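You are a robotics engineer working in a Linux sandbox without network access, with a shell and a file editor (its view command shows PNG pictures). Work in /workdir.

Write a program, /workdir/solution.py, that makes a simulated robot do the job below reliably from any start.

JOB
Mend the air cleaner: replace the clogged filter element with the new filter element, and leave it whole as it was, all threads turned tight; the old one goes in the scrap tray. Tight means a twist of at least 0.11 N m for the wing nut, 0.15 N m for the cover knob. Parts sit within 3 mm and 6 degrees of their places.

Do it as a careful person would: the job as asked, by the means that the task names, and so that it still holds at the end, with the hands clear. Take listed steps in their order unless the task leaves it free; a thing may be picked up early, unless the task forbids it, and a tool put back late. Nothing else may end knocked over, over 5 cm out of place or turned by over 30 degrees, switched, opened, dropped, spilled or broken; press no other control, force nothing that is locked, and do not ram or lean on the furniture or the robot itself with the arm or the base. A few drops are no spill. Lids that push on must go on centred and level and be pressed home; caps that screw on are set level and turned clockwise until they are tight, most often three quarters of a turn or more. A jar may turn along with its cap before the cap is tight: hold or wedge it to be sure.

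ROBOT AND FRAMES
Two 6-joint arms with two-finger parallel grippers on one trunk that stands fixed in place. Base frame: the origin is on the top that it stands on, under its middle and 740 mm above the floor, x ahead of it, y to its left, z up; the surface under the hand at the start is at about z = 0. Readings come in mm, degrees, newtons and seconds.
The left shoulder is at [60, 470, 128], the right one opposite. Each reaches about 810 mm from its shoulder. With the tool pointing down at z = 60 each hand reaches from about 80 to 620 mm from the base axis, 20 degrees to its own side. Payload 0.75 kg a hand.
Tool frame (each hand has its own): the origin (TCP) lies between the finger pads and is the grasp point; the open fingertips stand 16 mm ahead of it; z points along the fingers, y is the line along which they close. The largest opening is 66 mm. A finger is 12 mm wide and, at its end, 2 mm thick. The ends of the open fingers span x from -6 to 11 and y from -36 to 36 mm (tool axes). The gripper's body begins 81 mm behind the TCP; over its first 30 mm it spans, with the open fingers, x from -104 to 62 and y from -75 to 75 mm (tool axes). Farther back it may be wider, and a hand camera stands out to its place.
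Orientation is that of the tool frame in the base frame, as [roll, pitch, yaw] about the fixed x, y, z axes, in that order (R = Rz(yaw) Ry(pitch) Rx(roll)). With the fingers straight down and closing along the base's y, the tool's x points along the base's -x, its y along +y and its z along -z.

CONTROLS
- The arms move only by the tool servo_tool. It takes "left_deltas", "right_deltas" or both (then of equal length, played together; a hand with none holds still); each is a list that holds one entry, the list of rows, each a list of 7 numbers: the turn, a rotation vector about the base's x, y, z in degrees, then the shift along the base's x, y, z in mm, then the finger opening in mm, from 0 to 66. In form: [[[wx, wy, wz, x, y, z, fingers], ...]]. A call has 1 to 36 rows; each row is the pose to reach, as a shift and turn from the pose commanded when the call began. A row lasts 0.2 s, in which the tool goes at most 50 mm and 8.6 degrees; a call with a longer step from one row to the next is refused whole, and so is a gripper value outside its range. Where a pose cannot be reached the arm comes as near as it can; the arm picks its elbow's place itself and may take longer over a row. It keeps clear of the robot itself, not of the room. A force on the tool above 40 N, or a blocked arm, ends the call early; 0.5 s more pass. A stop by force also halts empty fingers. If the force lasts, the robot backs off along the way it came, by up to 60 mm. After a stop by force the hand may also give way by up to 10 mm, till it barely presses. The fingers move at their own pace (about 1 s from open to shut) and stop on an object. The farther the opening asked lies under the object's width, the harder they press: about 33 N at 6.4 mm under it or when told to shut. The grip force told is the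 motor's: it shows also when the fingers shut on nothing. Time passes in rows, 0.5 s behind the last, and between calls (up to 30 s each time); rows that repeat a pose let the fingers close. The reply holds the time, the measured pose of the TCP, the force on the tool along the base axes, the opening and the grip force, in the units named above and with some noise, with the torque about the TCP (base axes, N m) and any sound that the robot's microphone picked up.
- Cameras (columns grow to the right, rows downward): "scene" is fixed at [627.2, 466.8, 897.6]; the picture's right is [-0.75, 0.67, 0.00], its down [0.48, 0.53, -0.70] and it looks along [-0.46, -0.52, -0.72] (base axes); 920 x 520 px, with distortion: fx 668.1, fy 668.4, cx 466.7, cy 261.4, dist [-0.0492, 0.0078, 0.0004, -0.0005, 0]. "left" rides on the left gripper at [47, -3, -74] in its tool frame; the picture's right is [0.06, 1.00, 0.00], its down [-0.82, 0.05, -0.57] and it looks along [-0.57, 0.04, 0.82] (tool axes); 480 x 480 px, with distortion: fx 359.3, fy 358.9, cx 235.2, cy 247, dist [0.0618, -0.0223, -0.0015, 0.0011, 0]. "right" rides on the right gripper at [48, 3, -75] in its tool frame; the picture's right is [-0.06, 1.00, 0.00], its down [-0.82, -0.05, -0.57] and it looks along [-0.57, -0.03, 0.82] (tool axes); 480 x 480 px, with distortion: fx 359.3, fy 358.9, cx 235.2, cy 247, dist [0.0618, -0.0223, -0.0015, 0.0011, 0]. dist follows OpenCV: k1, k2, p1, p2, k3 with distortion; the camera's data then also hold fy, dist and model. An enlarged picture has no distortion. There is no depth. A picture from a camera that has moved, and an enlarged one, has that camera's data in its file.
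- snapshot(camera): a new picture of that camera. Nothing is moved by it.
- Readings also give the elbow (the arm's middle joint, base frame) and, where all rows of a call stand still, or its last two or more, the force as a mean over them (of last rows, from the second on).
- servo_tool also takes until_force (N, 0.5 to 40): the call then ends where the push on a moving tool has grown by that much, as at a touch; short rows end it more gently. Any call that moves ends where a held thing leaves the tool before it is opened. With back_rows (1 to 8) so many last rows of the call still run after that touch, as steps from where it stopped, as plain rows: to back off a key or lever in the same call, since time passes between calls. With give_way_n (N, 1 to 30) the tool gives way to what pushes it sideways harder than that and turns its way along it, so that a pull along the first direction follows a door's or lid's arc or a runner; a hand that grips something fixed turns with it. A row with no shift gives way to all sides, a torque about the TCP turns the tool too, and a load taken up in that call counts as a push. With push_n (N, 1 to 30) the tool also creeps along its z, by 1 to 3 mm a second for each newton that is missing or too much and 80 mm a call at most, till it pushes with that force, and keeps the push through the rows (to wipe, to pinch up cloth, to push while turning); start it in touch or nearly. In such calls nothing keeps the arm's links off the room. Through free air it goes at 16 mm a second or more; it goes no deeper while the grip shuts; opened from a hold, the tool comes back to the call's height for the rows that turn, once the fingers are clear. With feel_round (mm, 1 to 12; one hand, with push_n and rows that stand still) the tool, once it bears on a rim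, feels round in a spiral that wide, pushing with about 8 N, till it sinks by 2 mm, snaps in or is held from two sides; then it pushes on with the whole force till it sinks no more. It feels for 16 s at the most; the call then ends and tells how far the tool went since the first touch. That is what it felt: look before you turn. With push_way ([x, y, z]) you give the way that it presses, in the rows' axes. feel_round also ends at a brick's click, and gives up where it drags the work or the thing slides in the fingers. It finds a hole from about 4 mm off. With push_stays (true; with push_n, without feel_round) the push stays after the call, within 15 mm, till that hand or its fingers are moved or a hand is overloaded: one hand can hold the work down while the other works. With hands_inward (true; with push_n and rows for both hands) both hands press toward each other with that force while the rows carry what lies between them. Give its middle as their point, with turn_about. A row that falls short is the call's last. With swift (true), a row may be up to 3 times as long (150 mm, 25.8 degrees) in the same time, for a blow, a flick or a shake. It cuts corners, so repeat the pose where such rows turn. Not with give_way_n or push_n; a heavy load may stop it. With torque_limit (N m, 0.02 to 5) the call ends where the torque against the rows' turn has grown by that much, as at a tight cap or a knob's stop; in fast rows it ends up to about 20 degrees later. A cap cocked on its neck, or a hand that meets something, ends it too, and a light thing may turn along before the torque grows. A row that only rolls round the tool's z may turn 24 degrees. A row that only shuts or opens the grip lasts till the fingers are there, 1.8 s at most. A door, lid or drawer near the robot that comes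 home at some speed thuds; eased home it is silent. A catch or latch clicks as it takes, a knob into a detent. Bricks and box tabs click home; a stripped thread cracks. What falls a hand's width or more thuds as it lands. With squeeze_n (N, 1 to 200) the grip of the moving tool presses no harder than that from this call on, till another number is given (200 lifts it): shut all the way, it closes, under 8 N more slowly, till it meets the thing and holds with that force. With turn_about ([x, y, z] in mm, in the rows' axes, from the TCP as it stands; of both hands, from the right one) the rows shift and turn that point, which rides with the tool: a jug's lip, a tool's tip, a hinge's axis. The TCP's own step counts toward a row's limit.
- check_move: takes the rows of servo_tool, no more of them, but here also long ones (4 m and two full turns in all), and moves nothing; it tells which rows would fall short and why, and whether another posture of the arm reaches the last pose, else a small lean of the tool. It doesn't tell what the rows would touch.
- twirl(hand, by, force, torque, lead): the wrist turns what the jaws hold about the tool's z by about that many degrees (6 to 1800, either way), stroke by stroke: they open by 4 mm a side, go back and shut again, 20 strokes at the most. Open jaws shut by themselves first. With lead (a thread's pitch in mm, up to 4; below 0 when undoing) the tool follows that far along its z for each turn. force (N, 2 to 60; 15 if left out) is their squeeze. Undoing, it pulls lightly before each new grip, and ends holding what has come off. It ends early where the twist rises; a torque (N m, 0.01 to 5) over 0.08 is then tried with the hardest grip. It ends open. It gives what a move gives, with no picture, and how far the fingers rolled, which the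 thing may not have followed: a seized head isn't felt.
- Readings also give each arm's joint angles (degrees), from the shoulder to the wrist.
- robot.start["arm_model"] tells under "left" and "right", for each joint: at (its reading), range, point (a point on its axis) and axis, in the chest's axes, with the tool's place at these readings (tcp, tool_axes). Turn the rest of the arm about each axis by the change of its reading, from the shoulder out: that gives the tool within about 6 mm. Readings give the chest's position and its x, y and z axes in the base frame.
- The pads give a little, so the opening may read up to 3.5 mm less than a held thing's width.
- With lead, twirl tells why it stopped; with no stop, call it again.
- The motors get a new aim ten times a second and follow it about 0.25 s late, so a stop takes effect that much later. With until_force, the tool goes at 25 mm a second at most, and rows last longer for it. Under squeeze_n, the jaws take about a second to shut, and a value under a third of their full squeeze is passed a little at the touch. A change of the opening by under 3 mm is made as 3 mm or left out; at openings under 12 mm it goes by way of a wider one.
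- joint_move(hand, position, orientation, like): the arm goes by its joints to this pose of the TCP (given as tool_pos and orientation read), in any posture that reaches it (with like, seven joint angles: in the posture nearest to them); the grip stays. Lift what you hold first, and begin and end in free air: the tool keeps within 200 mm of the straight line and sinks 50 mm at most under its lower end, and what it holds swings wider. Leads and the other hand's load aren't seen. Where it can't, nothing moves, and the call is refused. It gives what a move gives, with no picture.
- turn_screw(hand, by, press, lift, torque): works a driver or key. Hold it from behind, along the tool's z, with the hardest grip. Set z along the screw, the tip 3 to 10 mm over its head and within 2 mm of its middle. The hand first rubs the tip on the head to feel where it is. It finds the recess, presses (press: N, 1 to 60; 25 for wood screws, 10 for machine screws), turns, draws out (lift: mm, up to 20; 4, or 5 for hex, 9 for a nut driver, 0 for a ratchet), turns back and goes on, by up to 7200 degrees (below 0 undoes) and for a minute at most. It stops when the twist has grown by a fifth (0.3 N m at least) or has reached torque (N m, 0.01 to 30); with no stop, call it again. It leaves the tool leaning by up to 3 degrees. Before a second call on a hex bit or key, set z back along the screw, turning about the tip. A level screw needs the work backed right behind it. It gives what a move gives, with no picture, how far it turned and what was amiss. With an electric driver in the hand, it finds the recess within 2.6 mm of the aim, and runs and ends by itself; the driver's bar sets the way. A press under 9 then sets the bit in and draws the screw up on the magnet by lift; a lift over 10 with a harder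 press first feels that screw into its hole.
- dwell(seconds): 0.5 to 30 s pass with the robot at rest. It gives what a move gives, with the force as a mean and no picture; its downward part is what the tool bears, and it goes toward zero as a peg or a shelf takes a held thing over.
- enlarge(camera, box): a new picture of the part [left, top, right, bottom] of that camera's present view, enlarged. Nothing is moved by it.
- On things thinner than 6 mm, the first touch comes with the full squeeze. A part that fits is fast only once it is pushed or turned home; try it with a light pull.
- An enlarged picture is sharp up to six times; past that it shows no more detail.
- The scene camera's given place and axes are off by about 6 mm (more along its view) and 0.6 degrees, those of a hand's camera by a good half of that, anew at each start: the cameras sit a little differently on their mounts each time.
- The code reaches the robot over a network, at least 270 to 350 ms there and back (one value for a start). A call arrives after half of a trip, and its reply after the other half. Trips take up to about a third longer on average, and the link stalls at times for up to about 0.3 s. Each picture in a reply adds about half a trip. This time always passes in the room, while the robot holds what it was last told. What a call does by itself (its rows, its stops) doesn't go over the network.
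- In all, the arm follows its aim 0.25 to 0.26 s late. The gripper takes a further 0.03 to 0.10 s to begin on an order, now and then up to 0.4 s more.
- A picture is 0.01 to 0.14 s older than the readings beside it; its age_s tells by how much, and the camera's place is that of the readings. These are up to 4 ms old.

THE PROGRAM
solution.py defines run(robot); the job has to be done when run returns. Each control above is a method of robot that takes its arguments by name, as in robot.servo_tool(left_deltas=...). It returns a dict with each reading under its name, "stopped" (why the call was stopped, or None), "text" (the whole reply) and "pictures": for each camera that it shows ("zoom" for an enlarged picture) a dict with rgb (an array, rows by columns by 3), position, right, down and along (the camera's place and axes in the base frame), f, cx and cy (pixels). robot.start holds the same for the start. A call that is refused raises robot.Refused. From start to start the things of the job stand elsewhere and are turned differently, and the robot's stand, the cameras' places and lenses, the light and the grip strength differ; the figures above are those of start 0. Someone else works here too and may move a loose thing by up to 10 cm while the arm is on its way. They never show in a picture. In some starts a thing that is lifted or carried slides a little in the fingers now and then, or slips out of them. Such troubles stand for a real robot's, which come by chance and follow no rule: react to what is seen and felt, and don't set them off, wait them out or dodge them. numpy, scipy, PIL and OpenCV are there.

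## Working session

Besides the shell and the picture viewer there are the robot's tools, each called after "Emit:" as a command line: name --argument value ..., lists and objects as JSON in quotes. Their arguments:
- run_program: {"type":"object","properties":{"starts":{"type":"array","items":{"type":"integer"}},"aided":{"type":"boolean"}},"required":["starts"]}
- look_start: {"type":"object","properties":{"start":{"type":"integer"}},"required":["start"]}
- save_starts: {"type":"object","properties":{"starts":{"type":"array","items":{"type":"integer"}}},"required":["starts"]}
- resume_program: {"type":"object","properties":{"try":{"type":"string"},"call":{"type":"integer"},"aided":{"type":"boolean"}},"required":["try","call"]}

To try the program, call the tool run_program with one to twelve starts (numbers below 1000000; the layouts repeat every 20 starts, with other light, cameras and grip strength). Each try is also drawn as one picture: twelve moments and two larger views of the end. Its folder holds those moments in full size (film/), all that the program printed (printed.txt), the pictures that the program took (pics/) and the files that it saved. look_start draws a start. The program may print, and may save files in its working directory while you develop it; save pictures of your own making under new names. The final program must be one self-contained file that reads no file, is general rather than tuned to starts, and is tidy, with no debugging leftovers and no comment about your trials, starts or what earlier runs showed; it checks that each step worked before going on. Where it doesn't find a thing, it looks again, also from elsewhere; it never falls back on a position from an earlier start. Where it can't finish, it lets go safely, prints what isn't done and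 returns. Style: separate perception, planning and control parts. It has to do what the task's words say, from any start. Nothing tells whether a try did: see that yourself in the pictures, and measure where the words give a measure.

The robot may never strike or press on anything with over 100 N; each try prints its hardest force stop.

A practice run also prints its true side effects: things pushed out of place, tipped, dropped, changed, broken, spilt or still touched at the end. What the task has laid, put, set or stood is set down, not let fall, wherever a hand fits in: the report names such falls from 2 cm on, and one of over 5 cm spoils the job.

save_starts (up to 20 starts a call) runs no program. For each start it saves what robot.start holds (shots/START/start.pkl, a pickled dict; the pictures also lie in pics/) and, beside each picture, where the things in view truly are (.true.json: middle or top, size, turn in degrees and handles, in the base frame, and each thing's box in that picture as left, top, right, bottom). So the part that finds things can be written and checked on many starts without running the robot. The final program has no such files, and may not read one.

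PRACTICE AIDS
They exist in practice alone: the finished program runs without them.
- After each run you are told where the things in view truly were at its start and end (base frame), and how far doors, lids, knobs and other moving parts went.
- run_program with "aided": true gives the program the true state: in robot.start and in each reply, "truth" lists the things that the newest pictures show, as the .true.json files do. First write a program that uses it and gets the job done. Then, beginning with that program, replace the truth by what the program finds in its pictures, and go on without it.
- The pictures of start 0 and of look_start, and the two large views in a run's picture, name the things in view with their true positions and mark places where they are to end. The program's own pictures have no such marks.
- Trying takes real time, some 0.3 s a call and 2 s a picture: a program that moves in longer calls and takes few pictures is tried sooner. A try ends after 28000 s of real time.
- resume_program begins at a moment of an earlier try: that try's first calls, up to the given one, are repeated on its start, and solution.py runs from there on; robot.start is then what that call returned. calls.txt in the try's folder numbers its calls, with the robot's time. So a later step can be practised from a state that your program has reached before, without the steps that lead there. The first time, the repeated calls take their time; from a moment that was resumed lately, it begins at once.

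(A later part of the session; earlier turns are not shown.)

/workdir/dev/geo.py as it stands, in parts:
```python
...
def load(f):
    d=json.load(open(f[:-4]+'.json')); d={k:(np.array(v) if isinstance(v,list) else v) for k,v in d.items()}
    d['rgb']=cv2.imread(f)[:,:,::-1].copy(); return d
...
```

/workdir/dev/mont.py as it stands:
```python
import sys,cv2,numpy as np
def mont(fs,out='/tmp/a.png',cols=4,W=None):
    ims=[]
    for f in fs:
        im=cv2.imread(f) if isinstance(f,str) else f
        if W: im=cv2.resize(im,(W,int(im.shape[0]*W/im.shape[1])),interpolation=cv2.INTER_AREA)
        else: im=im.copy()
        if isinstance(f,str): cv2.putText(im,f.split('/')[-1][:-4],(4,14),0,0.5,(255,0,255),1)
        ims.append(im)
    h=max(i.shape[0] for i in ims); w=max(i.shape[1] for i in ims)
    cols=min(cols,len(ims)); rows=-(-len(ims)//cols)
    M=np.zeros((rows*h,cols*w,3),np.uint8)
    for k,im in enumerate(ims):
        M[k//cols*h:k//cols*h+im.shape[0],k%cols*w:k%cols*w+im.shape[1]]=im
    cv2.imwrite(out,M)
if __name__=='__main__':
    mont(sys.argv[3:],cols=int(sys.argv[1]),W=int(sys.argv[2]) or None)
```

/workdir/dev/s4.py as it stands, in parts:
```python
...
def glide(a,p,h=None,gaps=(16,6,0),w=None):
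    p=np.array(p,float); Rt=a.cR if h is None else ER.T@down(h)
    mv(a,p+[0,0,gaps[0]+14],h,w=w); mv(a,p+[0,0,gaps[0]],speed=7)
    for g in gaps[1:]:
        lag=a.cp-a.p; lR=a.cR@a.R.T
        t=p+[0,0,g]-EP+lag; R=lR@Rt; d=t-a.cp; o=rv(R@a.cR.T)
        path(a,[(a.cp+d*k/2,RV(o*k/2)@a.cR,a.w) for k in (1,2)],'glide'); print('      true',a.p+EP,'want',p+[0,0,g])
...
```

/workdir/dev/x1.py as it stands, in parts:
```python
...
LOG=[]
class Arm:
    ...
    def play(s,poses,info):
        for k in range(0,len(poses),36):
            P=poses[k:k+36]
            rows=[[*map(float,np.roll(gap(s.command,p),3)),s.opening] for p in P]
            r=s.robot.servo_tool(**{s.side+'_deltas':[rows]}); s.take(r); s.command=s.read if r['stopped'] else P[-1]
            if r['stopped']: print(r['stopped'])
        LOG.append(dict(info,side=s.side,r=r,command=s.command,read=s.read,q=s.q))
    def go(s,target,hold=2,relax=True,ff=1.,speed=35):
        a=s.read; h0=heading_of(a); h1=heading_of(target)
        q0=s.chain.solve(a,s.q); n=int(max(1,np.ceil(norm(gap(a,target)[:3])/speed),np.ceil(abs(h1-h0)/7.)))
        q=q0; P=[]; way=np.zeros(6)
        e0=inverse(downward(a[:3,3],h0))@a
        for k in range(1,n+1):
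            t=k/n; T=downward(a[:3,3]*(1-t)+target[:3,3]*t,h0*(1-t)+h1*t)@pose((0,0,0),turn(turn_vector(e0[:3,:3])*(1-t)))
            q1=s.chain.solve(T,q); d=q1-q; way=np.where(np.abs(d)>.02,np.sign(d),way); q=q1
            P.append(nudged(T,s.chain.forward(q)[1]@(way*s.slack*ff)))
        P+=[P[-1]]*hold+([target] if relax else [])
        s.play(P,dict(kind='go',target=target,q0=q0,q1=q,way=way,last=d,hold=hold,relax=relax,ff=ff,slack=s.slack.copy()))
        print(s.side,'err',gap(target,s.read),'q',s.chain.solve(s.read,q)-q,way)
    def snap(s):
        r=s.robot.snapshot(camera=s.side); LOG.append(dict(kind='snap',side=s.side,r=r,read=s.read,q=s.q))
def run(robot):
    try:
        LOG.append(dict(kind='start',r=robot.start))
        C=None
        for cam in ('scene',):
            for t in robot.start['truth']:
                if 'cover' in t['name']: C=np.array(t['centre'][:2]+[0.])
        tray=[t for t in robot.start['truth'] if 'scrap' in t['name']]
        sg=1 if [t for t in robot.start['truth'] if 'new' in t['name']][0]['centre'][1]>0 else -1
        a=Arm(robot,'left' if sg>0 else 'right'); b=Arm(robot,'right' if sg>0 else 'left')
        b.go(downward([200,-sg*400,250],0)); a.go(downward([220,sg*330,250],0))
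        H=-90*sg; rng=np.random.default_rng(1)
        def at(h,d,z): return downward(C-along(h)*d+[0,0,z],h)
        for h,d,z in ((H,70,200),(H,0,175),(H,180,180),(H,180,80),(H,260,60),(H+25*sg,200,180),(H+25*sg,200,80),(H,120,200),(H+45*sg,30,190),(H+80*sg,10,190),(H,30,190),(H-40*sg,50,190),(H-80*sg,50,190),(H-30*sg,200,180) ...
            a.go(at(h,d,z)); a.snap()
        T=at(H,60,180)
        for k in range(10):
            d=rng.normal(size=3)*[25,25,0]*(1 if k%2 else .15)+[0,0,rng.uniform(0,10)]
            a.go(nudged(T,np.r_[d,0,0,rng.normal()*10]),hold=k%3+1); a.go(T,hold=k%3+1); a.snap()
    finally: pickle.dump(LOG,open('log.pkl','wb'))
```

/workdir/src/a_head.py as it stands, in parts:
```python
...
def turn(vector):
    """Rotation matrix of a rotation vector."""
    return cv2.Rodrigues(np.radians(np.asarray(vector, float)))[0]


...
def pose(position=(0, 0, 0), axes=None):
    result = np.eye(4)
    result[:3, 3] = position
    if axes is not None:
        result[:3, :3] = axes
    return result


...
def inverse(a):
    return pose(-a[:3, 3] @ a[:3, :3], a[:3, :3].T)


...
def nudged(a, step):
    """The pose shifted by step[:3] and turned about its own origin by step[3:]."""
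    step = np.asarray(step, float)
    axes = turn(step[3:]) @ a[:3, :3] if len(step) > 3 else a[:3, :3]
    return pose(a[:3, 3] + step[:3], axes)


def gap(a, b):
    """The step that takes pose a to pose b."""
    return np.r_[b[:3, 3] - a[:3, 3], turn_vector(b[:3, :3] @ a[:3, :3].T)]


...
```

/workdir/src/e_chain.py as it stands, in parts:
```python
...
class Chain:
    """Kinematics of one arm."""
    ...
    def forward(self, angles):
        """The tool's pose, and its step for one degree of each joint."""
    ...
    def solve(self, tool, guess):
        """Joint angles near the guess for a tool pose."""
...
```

View /tmp/a.png

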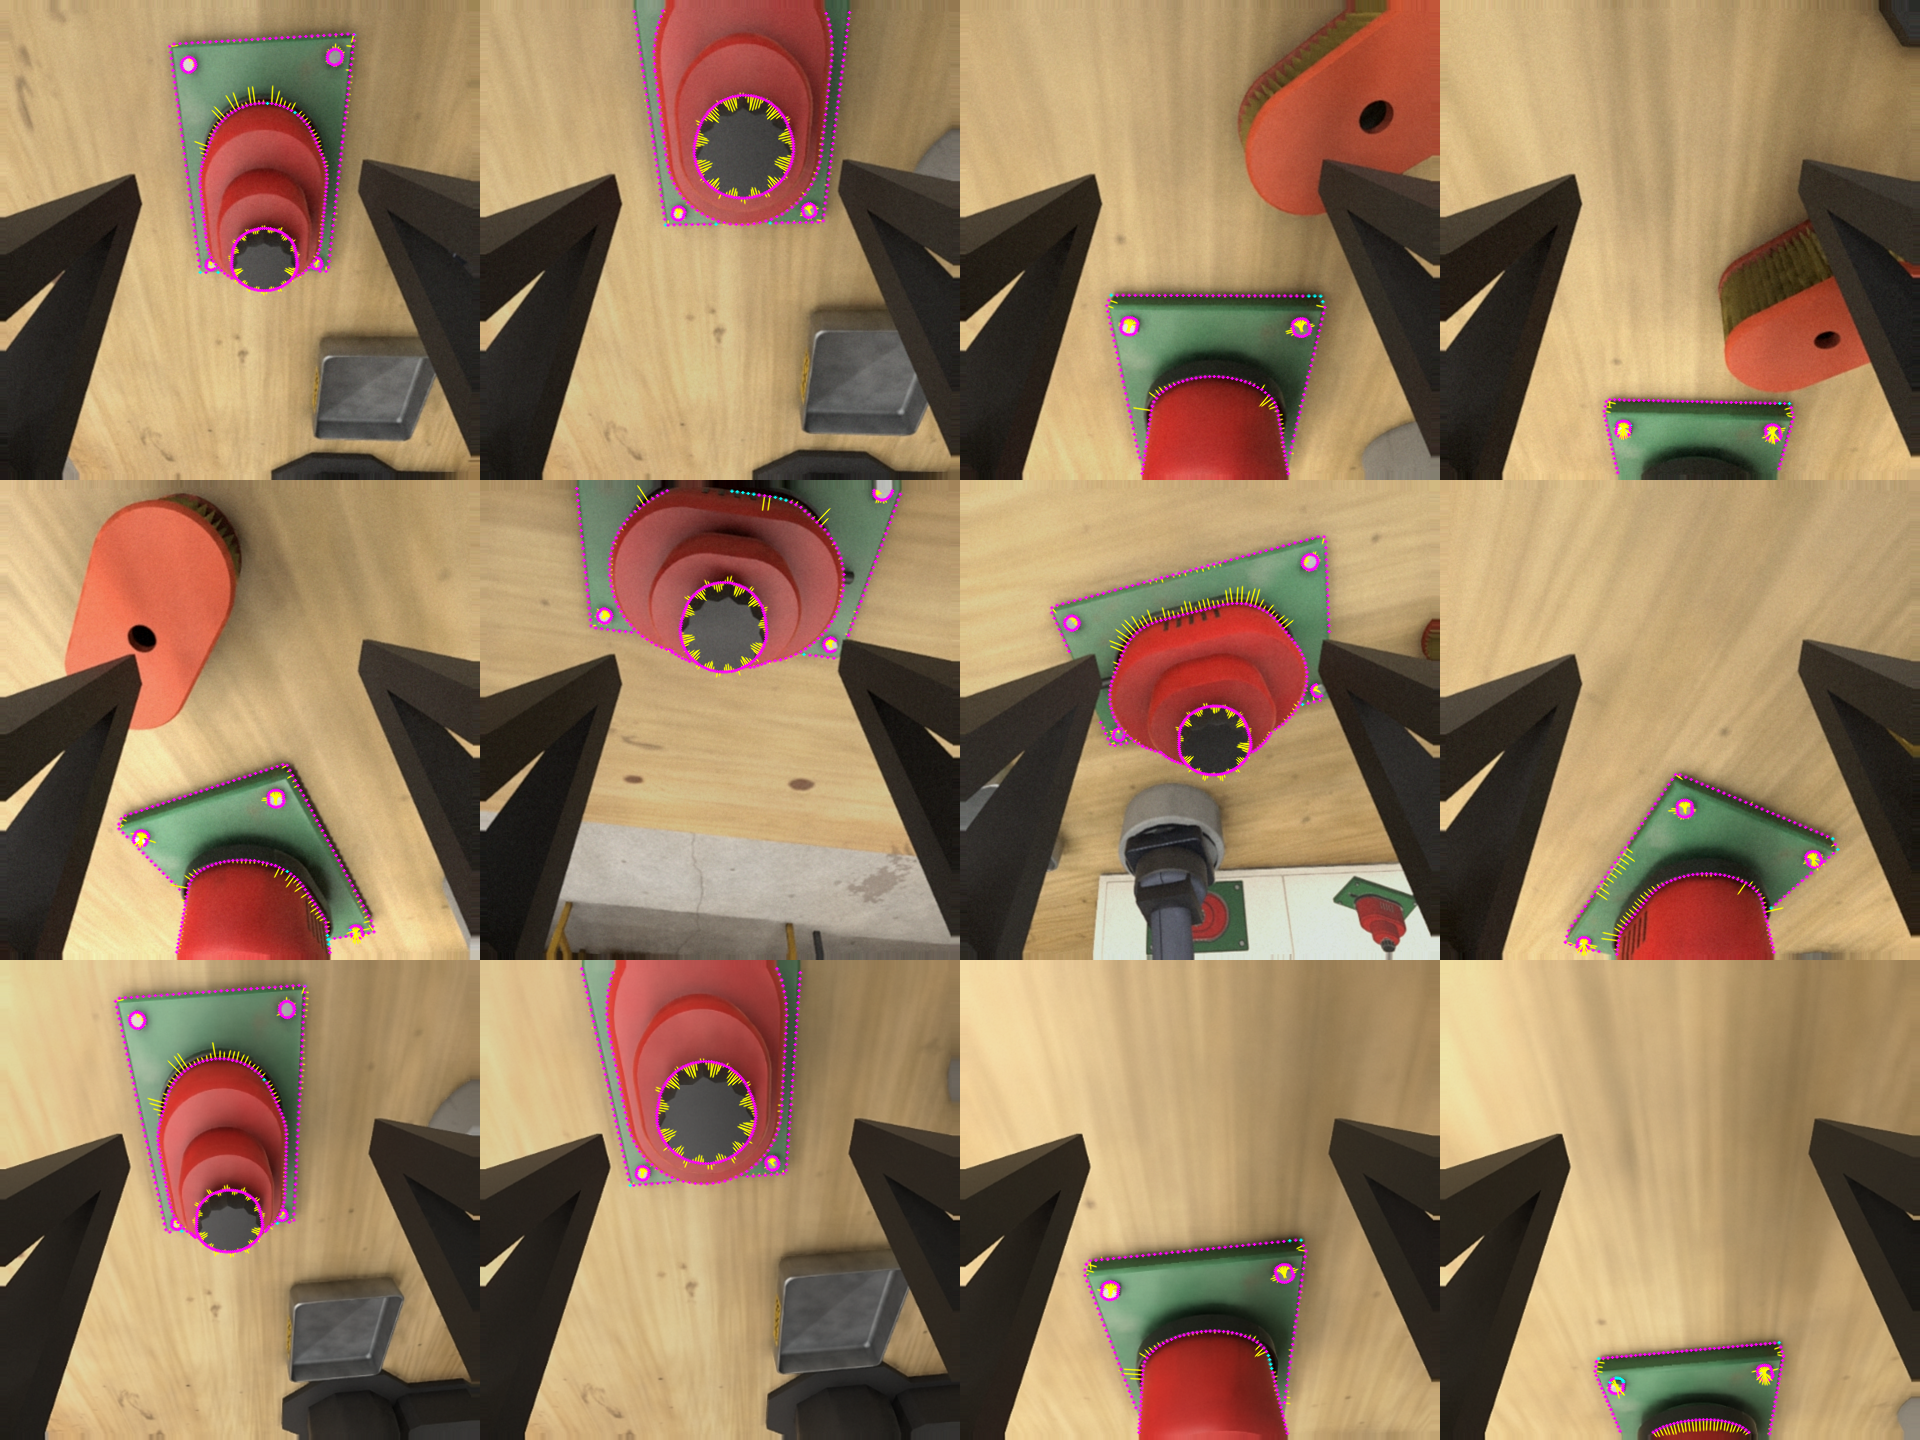

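```bash
cd /workdir; cat > dev/t_err2.py <<'E'
from dv import *
O=pickle.load(open('/tmp/err.pkl','rb'))
for n in (0,4,11,12):
    D=[o for o in O if o[0]==n and o[1]<18]; L=pickle.load(open(f'runs/013_start{n}/log.pkl','rb')); side=[l for l in L if l['kind']=='snap'][0]['side']; ch=Chain(L[0]['r'],side)
    W=np.array([1,1,1,4,4,4.]); good=np.array([1 if d[2][2,3]>150 else .3 for d in D])
    def res(x,mode):
        r=[]
        for d,g in zip(D,good):
            T0,J=ch.forward(d[3]); dq=x[:6].copy()
            if 'flex' in mode: dq[1:3]+=x[12:14]*J[2,1:3]/8
            T=ch.forward(d[3]+dq)[0]@inverse(T0)@d[2]
            if 'base' in mode: T=nudged(np.eye(4),[*x[6:9],0,0,0])@T
            if 'tool' in mode: T=T@pose(x[9:12],turn([x[14],x[15],0]))
            r.append(gap(T,d[4])*W*g)
        return np.r_[np.ravel(r),x[:6]/8,x[6:]/15]
    for mode in ('','base','base tool','base tool flex'):
        s=least_squares(res,np.zeros(16),args=(mode,)); r=s.fun[:6*len(D)].reshape(-1,6)/W
        print(n,mode.ljust(15),s.x,'rms',np.sqrt((r**2).mean(0)))
E
python3 dev/t_err2.py | sed 's/  */ /g'
```

```text
0 [ 1.33 0.77 -0.68 -3.39 -0.22 1.15 0. 0. 0. 0. 0. 0. 0. 0. 0. 0. ] rms [0.54 0.46 0.72 0.14 0.11 0.05]
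0 base [ 1.06 0.24 -0.05 -3.41 -0.29 0.88 -0.71 3.52 0.01 0. 0. 0. 0. 0. 0. 0. ] rms [0.22 0.36 0.36 0.14 0.11 0.05]
0 base tool [ 1.11 0.2 -0.06 -3.57 -0.31 0.95 -0.93 3.83 1.14 0.28 0.13 1.49 -0. 0. -0.23 0.02] rms [0.22 0.29 0.35 0.12 0.06 0.05]
0 base tool flex [ 1.12 -0.09 0.22 -3.57 -0.15 0.95 -0.69 4.24 0.56 0.32 0.17 1.85 -0.23 0.53 -0.23 0.03] rms [0.24 0.28 0.34 0.11 0.06 0.05]
4 [-1.28 0.07 0.26 2.13 1.63 1.47 0. 0. 0. 0. 0. 0. 0. 0. 0. 0. ] rms [0.76 0.61 0.44 0.17 0.13 0.08]
4 base [-0.66 0.19 0.47 2.19 1.26 2.07 4.07 2.01 1.94 0. 0. 0. 0. 0. 0. 0. ] rms [0.4 0.32 0.44 0.17 0.13 0.08]
4 base tool [-0.66 0.14 0.49 2.35 1.2 2.06 4.5 2.04 -0.93 0.4 -0.19 -2.55 -0. -0. -0.15 0.19] rms [0.32 0.28 0.44 0.16 0.06 0.07]
4 base tool flex [-0.63 -0.82 0.57 2.35 1.54 2.11 5.35 0.53 -3.59 0.52 -0.27 -2.72 -0.66 0.11 -0.14 0.23] rms [0.34 0.25 0.39 0.12 0.07 0.07]
11 [-1.14 -0.58 0.78 3.45 -0.5 -1.25 0. 0. 0. 0. 0. 0. 0. 0. 0. 0. ] rms [0.65 0.31 0.34 0.14 0.15 0.04]
11 base [-0.83 -0.27 0.43 3.47 -0.5 -0.94 1.33 -2.55 0.33 0. 0. 0. 0. 0. 0. 0. ] rms [0.26 0.3 0.29 0.14 0.15 0.05]
11 base tool [-0.89 -0.3 0.36 3.36 -0.6 -0.99 -0.06 -2.56 -1.78 0.21 -0.31 -1.64 -0. -0. -0.25 0.17] rms [0.2 0.24 0.28 0.12 0.08 0.04]
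11 base tool flex [-0.89 -0.35 0.41 3.36 -0.58 -0.99 0. -2.48 -1.91 0.22 -0.3 -1.58 -0.04 0.09 -0.25 0.17] rms [0.21 0.24 0.28 0.12 0.08 0.04]
12 [ 0. -0.17 0.29 -0.06 -0.14 -0.48 0. 0. 0. 0. 0. 0. 0. 0. 0. 0. ] rms [0.57 0.48 0.3 0.14 0.09 0.08]
12 base [-0.24 -0.18 0.07 -0.07 0.09 -0.72 -1.46 -0.74 -1.19 0. 0. 0. 0. 0. 0. 0. ] rms [0.53 0.44 0.3 0.14 0.09 0.08]
12 base tool [-0.04 -0.16 0.43 0.1 -0.26 -0.54 1. 0.74 -1.43 -0.96 -0.87 -2.27 -0. -0. -0.21 0.05] rms [0.24 0.31 0.3 0.11 0.04 0.07]
12 base tool flex [-0. -0.69 0.87 0.1 -0.01 -0.5 1.69 0.1 -2.65 -0.9 -0.95 -1.9 -0.4 0.78 -0.2 0.08] rms [0.24 0.31 0.29 0.09 0.04 0.07]
```

```bash
cd /workdir; python3 - <<'E'
s=open('dev/x1.py').read()
s=s.replace("        print(s.side,'err',gap(target,s.read),'q',s.chain.solve(s.read,q)-q,way)\n","")
s=s[:s.index("        for h,d,z in ((H,70")]+'''        T=at(H,0,170); a.go(T); J=a.chain.forward(a.q)[1]
        u=np.zeros(6); st=np.array([.05,.12,.15,.05,.1,.05])*[1,1,-1,1,1,1]
        def step(d,n=1):
            nonlocal u
            u=u+d; a.play([nudged(T,J@u)]*n,dict(kind='st',u=u.copy(),J=J,T=T))
        for k in range(12): step(st)
        for k in range(4): step(0,10)
        for k in range(24): step(-st)
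        for k in range(8): step(3*st)
        for k in range(8): step(-3*st,3)
        for k in range(6): step(6*st*(-1)**k+2*st)
        for k in range(4): step(0,10)
    finally: pickle.dump(LOG,open('log.pkl','wb'))
'''
open('dev/x2.py','w').write(s)
E
cat src/a_head.py src/e_chain.py dev/x2.py > solution.py
```

```text
(no output)
```

Emit:
run_program --starts '[0,4,12]' --aided true

```text
start 0: the program ran to its end; ended at 94 s after 69 calls; force stops 0; side effects: none; picture: runs/014_start0/film.png
truly, at the start (base frame, mm): new filter element middle [122.0, -273.0, 23.0], turned 36.0 degrees; air cleaner cover middle [170.0, -70.0, 68.0], turned 90.0 degrees; cover knob middle [170.0, -70.0, 121.0], turned 90.0 degrees; scrap top [50.0, 200.0, 4.0], turned 90.0 degrees
truly, at the end (base frame, mm): new filter element middle [122.0, -273.0, 23.0], turned 36.0 degrees; air cleaner cover middle [170.0, -70.0, 68.0], turned 90.0 degrees; cover knob middle [170.0, -70.0, 121.0], turned 90.0 degrees; scrap top [50.0, 200.0, 4.0], turned 90.0 degrees; scrap tray middle [50.0, 200.0, 15.0], turned 90.0 degrees; leaflet middle [-200.0, -81.0, 133.0], turned 78.0 degrees

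start 4: the program ran to its end; ended at 98 s after 69 calls; force stops 0; side effects: none; picture: runs/014_start4/film.png
truly, at the start (base frame, mm): new filter element middle [121.0, 232.0, 23.0], turned 24.0 degrees; air cleaner cover middle [180.0, 20.0, 68.0], turned -90.0 degrees; cover knob middle [180.0, 20.0, 121.0], turned -90.0 degrees; scrap top [300.0, -250.0, 4.0], turned -90.0 degrees; scrap tray middle [300.0, -250.0, 15.0], turned -90.0 degrees; leaflet middle [571.0, -17.0, 133.0], turned -96.0 degrees
truly, at the end (base frame, mm): new filter element middle [121.0, 232.0, 23.0], turned 24.0 degrees; air cleaner cover middle [180.0, 20.0, 68.0], turned -90.0 degrees; cover knob middle [180.0, 20.0, 121.0], turned -90.0 degrees; scrap top [300.0, -250.0, 4.0], turned -90.0 degrees; scrap tray middle [300.0, -250.0, 15.0], turned -90.0 degrees; leaflet middle [571.0, -17.0, 133.0], turned -96.0 degrees

start 12: the program ran to its end; ended at 98 s after 69 calls; force stops 0; side effects: none; picture: runs/014_start12/film.png
truly, at the start (base frame, mm): new filter element middle [229.0, 246.0, 23.0], turned 56.0 degrees; air cleaner cover middle [230.0, 70.0, 68.0], turned -90.0 degrees; cover knob middle [230.0, 70.0, 121.0], turned -90.0 degrees; scrap top [350.0, -200.0, 4.0], turned -90.0 degrees; scrap tray middle [350.0, -200.0, 15.0], turned -90.0 degrees; leaflet middle [561.0, -10.0, 133.0], turned -87.0 degrees
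truly, at the end (base frame, mm): new filter element middle [229.0, 246.0, 23.0], turned 56.0 degrees; air cleaner cover middle [230.0, 70.0, 68.0], turned -90.0 degrees; cover knob middle [230.0, 70.0, 121.0], turned -90.0 degrees; scrap top [350.0, -200.0, 4.0], turned -90.0 degrees; scrap tray middle [350.0, -200.0, 15.0], turned -90.0 degrees; leaflet middle [561.0, -10.0, 133.0], turned -87.0 degrees
```

```bash
cd /workdir; python3 -c "import matplotlib; print(matplotlib.__version__)"; cat > dev/t_st.py <<'E'
from dv import *
ims=[]
for n in (0,4,12):
    L=pickle.load(open(f'runs/014_start{n}/log.pkl','rb')); G=[l for l in L if l['kind']=='st']
    U=np.array([g['u'] for g in G]); Q=np.array([np.linalg.solve(g['J'],gap(g['T'],g['read'])) for g in G])
    for j in (0,1,2,3,4):
        im=np.full((360,380,3),255,np.uint8); S=[160,70,55,160,70][j]
        P=lambda k,y:(int(5+k*5.5),int(180-y*S))
        for y in np.arange(-3,3.1,.5): cv2.line(im,P(0,y),P(70,y),(220,220,220) if y else (150,150,150),1)
        for A,c in ((U[:,j],(255,0,0)),(Q[:,j],(0,0,255)),(U[:,j]-Q[:,j],(0,150,0))):
            for k in range(len(A)):
                cv2.circle(im,P(k,A[k]),2,c,-1)
                if k: cv2.line(im,P(k-1,A[k-1]),P(k,A[k]),c,1)
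        cv2.putText(im,f'{n} q{j+1}',(5,15),0,.5,(0,0,0)); ims.append(im)
mont(ims,cols=5)
E
python3 dev/t_st.py
```

```text
Traceback (most recent call last):
  File "<string>", line 1, in <module>
    import matplotlib; print(matplotlib.__version__)
    ^^^^^^^^^^^^^^^^^
ModuleNotFoundError: No module named 'matplotlib'
```

View /tmp/a.png

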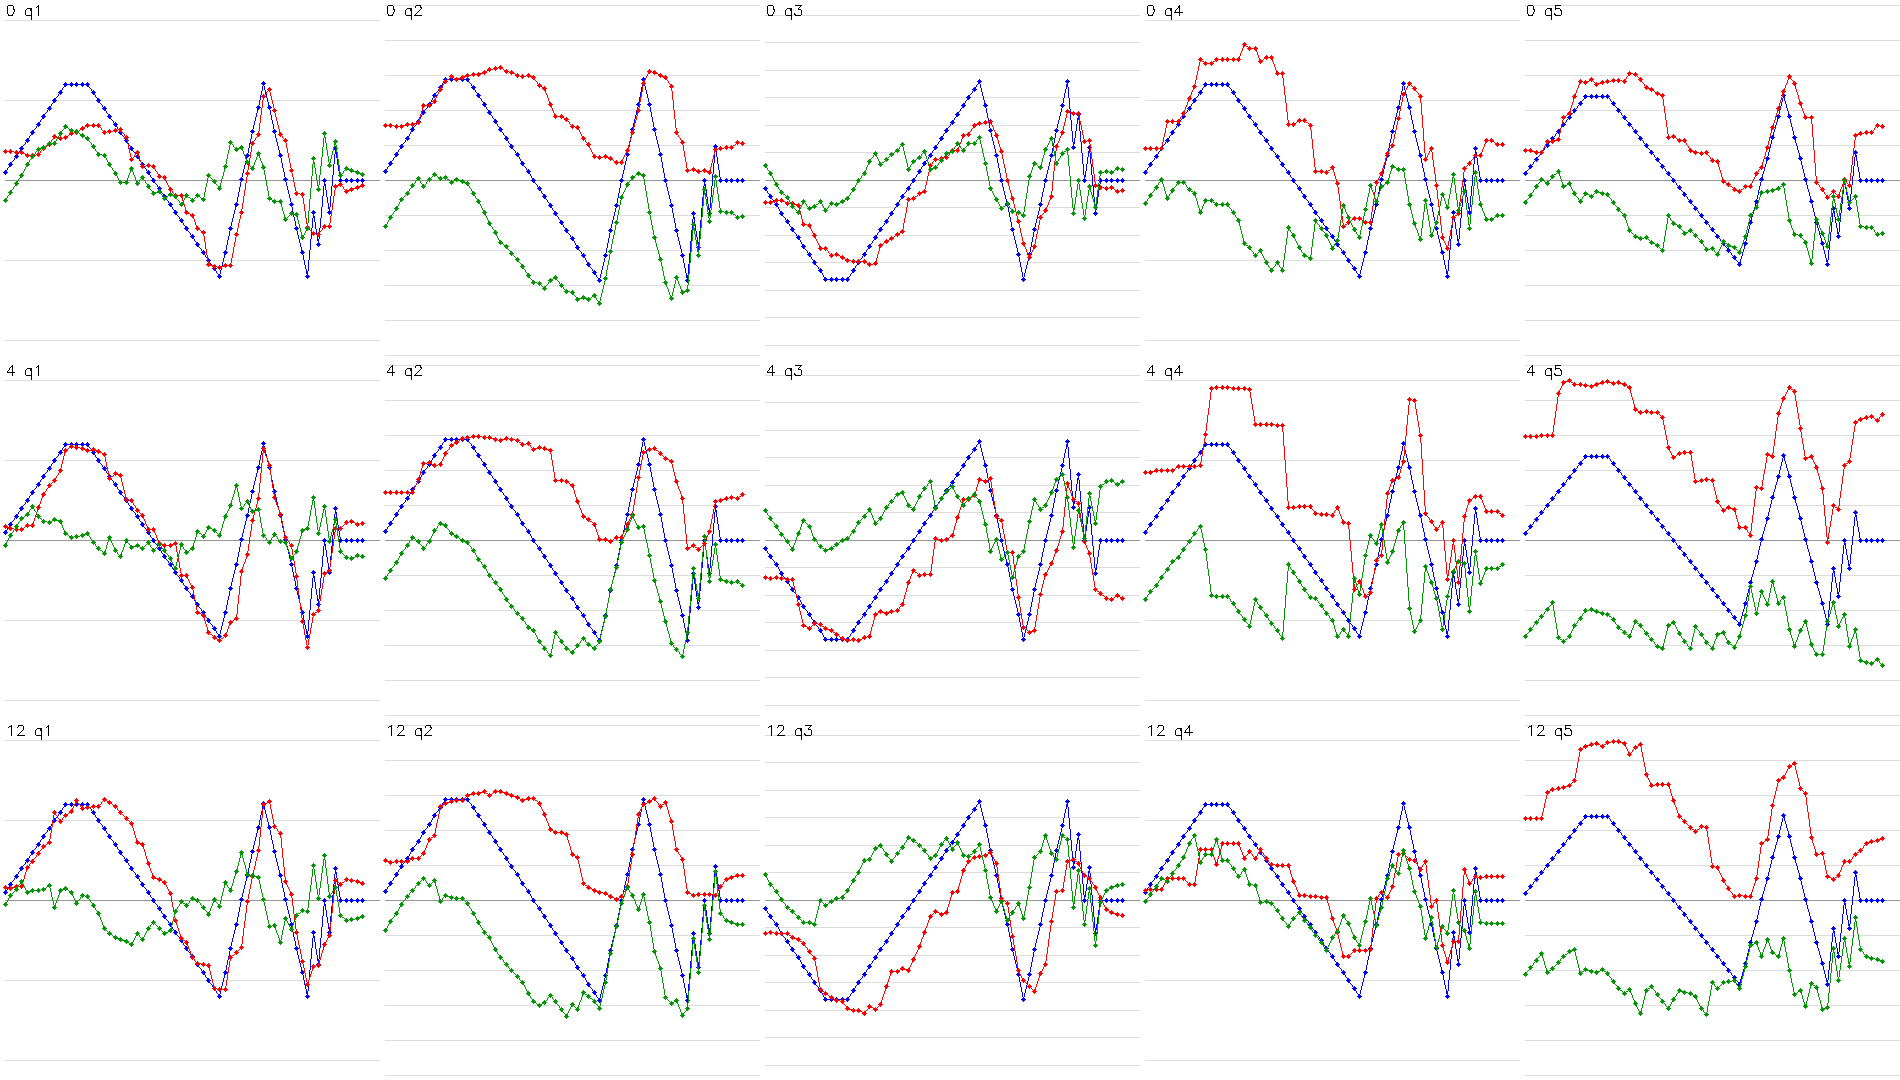

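```bash
cd /workdir; python3 - <<'E'
s=open('dev/x2.py').read()
s=s[:s.index("        T=at(H,0,170)")]+'''        def glide(T,steps,g,go,wig=0,rows=1,v=0):
            h=sum(steps); a.go(nudged(T,[0,0,h+14]),relax=False,ff=.7,hold=0)
            a.play([nudged(a.command,[0,0,-7]),nudged(a.command,[0,0,-14])],dict(kind='pre'))
            for k,d in enumerate(steps):
                e=gap(a.read,nudged(T,[0,0,h])); h-=d
                w=np.r_[[1 if k==0 else g]*2,1 if k==0 else g,[1 if k==0 else go]*3]
                st=e*w+[0,0,-d,0,0,0]; P=[nudged(a.command,st*(i+1)/rows) for i in range(rows)]
                if wig:
                    z=a.chain.forward(a.q)[1]@np.array([.3,0,0,.5,0,.3])*wig
                    P=[nudged(a.command,st*.5+z),nudged(a.command,st-z*.8),nudged(a.command,st)]
                a.play(P,dict(kind='gl',v=v,k=k,T=nudged(T,[0,0,h])))
        def dith(T,amp,n,lo,rep,v):
            a.go(T); z=a.chain.forward(a.q)[1]@np.array(amp); c=a.command
            for k in range(3):
                if k: c=nudged(c,gap(a.read,T)*(1 if k==1 else .7))
                a.play([nudged(c,z*(-1)**i*(1-(1-lo)*i/(n-1))) for i in range(n) for _ in range(rep)]+[c],dict(kind='gl',v=v,k=k,T=T))
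        for rep in range(4):
            for v in range(9):
                T=nudged(at(H,20,165),[*(rng.normal(size=2)*20),rng.uniform(0,20)])
                if v==0: glide(T,[10,8,6,5,5,4],1,0,v=v)
                if v==1: glide(T,[10,8,6,5,5,4],.6,0,v=v)
                if v==2: glide(T,[10,8,6,5,5,4],.6,.6,v=v)
                if v==3: glide(T,[10,10,10,10,10],.6,.3,v=v)
                if v==4: glide(T,[10,8,6,5,5,4],.6,.3,wig=1,v=v)
                if v==5: glide(T,[10,8,6,5,5,4],.6,.3,wig=2,v=v)
                if v==6: dith(T,(.5,1.6,-2,.8,1.2,.6),10,.3,1,v)
                if v==7: dith(T,(.6,2.2,-1.6,1.,1.4,.6),14,.2,1,v)
                if v==8: dith(T,(.4,1.5,-1.1,.6,.8,.4),7,.3,2,v)
    finally: pickle.dump(LOG,open('log.pkl','wb'))
'''
open('dev/x3.py','w').write(s)
E
cat src/a_head.py src/e_chain.py dev/x3.py > solution.py
```

```text
(no output)
```

Emit:
run_program --starts '[0,4,12,14]' --aided true

```text
start 0: the program ran to its end; ended at 377 s after 238 calls; force stops 0; side effects: none; picture: runs/015_start0/film.png
truly, at the start (base frame, mm): new filter element middle [122.0, -273.0, 23.0], turned 36.0 degrees; air cleaner cover middle [170.0, -70.0, 68.0], turned 90.0 degrees; cover knob middle [170.0, -70.0, 121.0], turned 90.0 degrees; scrap top [50.0, 200.0, 4.0], turned 90.0 degrees
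truly, at the end (base frame, mm): new filter element middle [122.0, -273.0, 23.0], turned 36.0 degrees; air cleaner cover middle [170.0, -70.0, 68.0], turned 90.0 degrees; cover knob middle [170.0, -70.0, 121.0], turned 90.0 degrees; scrap top [50.0, 200.0, 4.0], turned 90.0 degrees; scrap tray middle [50.0, 200.0, 15.0], turned 90.0 degrees; leaflet middle [-200.0, -81.0, 133.0], turned 78.0 degrees

start 4: the program ran to its end; ended at 388 s after 238 calls; force stops 0; side effects: none; picture: runs/015_start4/film.png
truly, at the start (base frame, mm): new filter element middle [121.0, 232.0, 23.0], turned 24.0 degrees; air cleaner cover middle [180.0, 20.0, 68.0], turned -90.0 degrees; cover knob middle [180.0, 20.0, 121.0], turned -90.0 degrees; scrap top [300.0, -250.0, 4.0], turned -90.0 degrees; scrap tray middle [300.0, -250.0, 15.0], turned -90.0 degrees; leaflet middle [571.0, -17.0, 133.0], turned -96.0 degrees
truly, at the end (base frame, mm): new filter element middle [121.0, 232.0, 23.0], turned 24.0 degrees; air cleaner cover middle [180.0, 20.0, 68.0], turned -90.0 degrees; cover knob middle [180.0, 20.0, 121.0], turned -90.0 degrees; scrap top [300.0, -250.0, 4.0], turned -90.0 degrees; scrap tray middle [300.0, -250.0, 15.0], turned -90.0 degrees; leaflet middle [571.0, -17.0, 133.0], turned -96.0 degrees

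start 12: the program ran to its end; ended at 387 s after 238 calls; force stops 0; side effects: none; picture: runs/015_start12/film.png
truly, at the start (base frame, mm): new filter element middle [229.0, 246.0, 23.0], turned 56.0 degrees; air cleaner cover middle [230.0, 70.0, 68.0], turned -90.0 degrees; cover knob middle [230.0, 70.0, 121.0], turned -90.0 degrees; scrap top [350.0, -200.0, 4.0], turned -90.0 degrees; scrap tray middle [350.0, -200.0, 15.0], turned -90.0 degrees; leaflet middle [561.0, -10.0, 133.0], turned -87.0 degrees
truly, at the end (base frame, mm): new filter element middle [229.0, 246.0, 23.0], turned 56.0 degrees; air cleaner cover middle [230.0, 70.0, 68.0], turned -90.0 degrees; cover knob middle [230.0, 70.0, 121.0], turned -90.0 degrees; scrap top [350.0, -200.0, 4.0], turned -90.0 degrees; leaflet middle [561.0, -10.0, 133.0], turned -87.0 degrees; scrap tray middle [350.0, -200.0, 15.0], turned -90.0 degrees

start 14: the program ran to its end; ended at 390 s after 238 calls; force stops 0; side effects: none; picture: runs/015_start14/film.png
truly, at the start (base frame, mm): new filter element middle [61.0, -198.0, 23.0], turned 92.0 degrees; air cleaner cover middle [170.0, -120.0, 68.0], turned 90.0 degrees; cover knob middle [170.0, -120.0, 121.0], turned 90.0 degrees; scrap top [50.0, 150.0, 4.0], turned 90.0 degrees
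truly, at the end (base frame, mm): new filter element middle [61.0, -198.0, 23.0], turned 92.0 degrees; air cleaner cover middle [170.0, -120.0, 68.0], turned 90.0 degrees; cover knob middle [170.0, -120.0, 121.0], turned 90.0 degrees; scrap top [50.0, 150.0, 4.0], turned 90.0 degrees; scrap tray middle [50.0, 150.0, 15.0], turned 90.0 degrees; leaflet middle [-201.0, -129.0, 133.0], turned 95.0 degrees
```

```bash
cd /workdir; cat > dev/t_gl.py <<'E'
from dv import *
G=[l for f in glob.glob(f'runs/{sys.argv[1]}_start*/log.pkl') for l in pickle.load(open(f,'rb')) if l['kind']=='gl']
for v in sorted({g['v'] for g in G}):
    o=[]
    for k in sorted({g['k'] for g in G if g['v']==v}):
        e=np.array([gap(g['T'],g['read']) for g in G if g['v']==v and g['k']==k]); r=np.sqrt((e**2).mean(0))
        o.append('%.2f %.2f %.2f t%.2f'%(*r[:3],np.hypot(*r[3:5])))
    print(v,' | '.join(o))
E
python3 dev/t_gl.py 015
```

```text
0 0.88 0.76 3.15 t0.54 | 0.40 0.48 1.31 t0.55 | 0.47 0.42 0.88 t0.55 | 0.47 0.49 1.22 t0.47 | 0.43 0.46 1.31 t0.44 | 0.43 0.32 1.05 t0.45
1 0.71 0.59 3.10 t0.54 | 0.64 0.62 1.36 t0.53 | 0.66 0.54 1.32 t0.53 | 0.46 0.42 1.62 t0.51 | 0.44 0.56 1.60 t0.55 | 0.37 0.64 1.68 t0.65
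2 0.73 0.81 3.60 t0.56 | 0.69 0.53 3.07 t0.51 | 0.65 0.72 2.87 t0.36 | 0.66 0.55 2.36 t0.39 | 0.54 0.52 2.45 t0.42 | 0.53 0.46 1.81 t0.39
3 0.66 0.99 4.19 t0.66 | 0.68 0.72 2.10 t0.59 | 0.49 0.65 2.18 t0.54 | 0.54 0.85 2.11 t0.48 | 0.65 0.89 2.19 t0.52
4 0.83 0.74 4.25 t0.53 | 0.79 0.51 2.10 t0.43 | 0.48 0.76 1.72 t0.39 | 0.49 0.62 1.75 t0.43 | 0.53 0.52 2.36 t0.48 | 0.39 0.56 1.89 t0.45
5 0.93 0.69 3.97 t0.52 | 0.82 0.64 2.27 t0.46 | 0.72 0.60 2.02 t0.47 | 0.64 0.67 1.78 t0.46 | 0.61 0.59 2.10 t0.48 | 0.71 0.56 2.34 t0.52
6 0.51 2.21 3.89 t1.34 | 0.55 0.66 0.96 t0.21 | 0.27 0.55 0.96 t0.21
7 0.72 1.86 3.92 t1.28 | 0.74 0.65 0.96 t0.18 | 0.65 0.63 1.32 t0.18
8 0.96 2.28 3.14 t1.30 | 0.87 0.62 0.89 t0.19 | 0.62 0.48 0.83 t0.19
```

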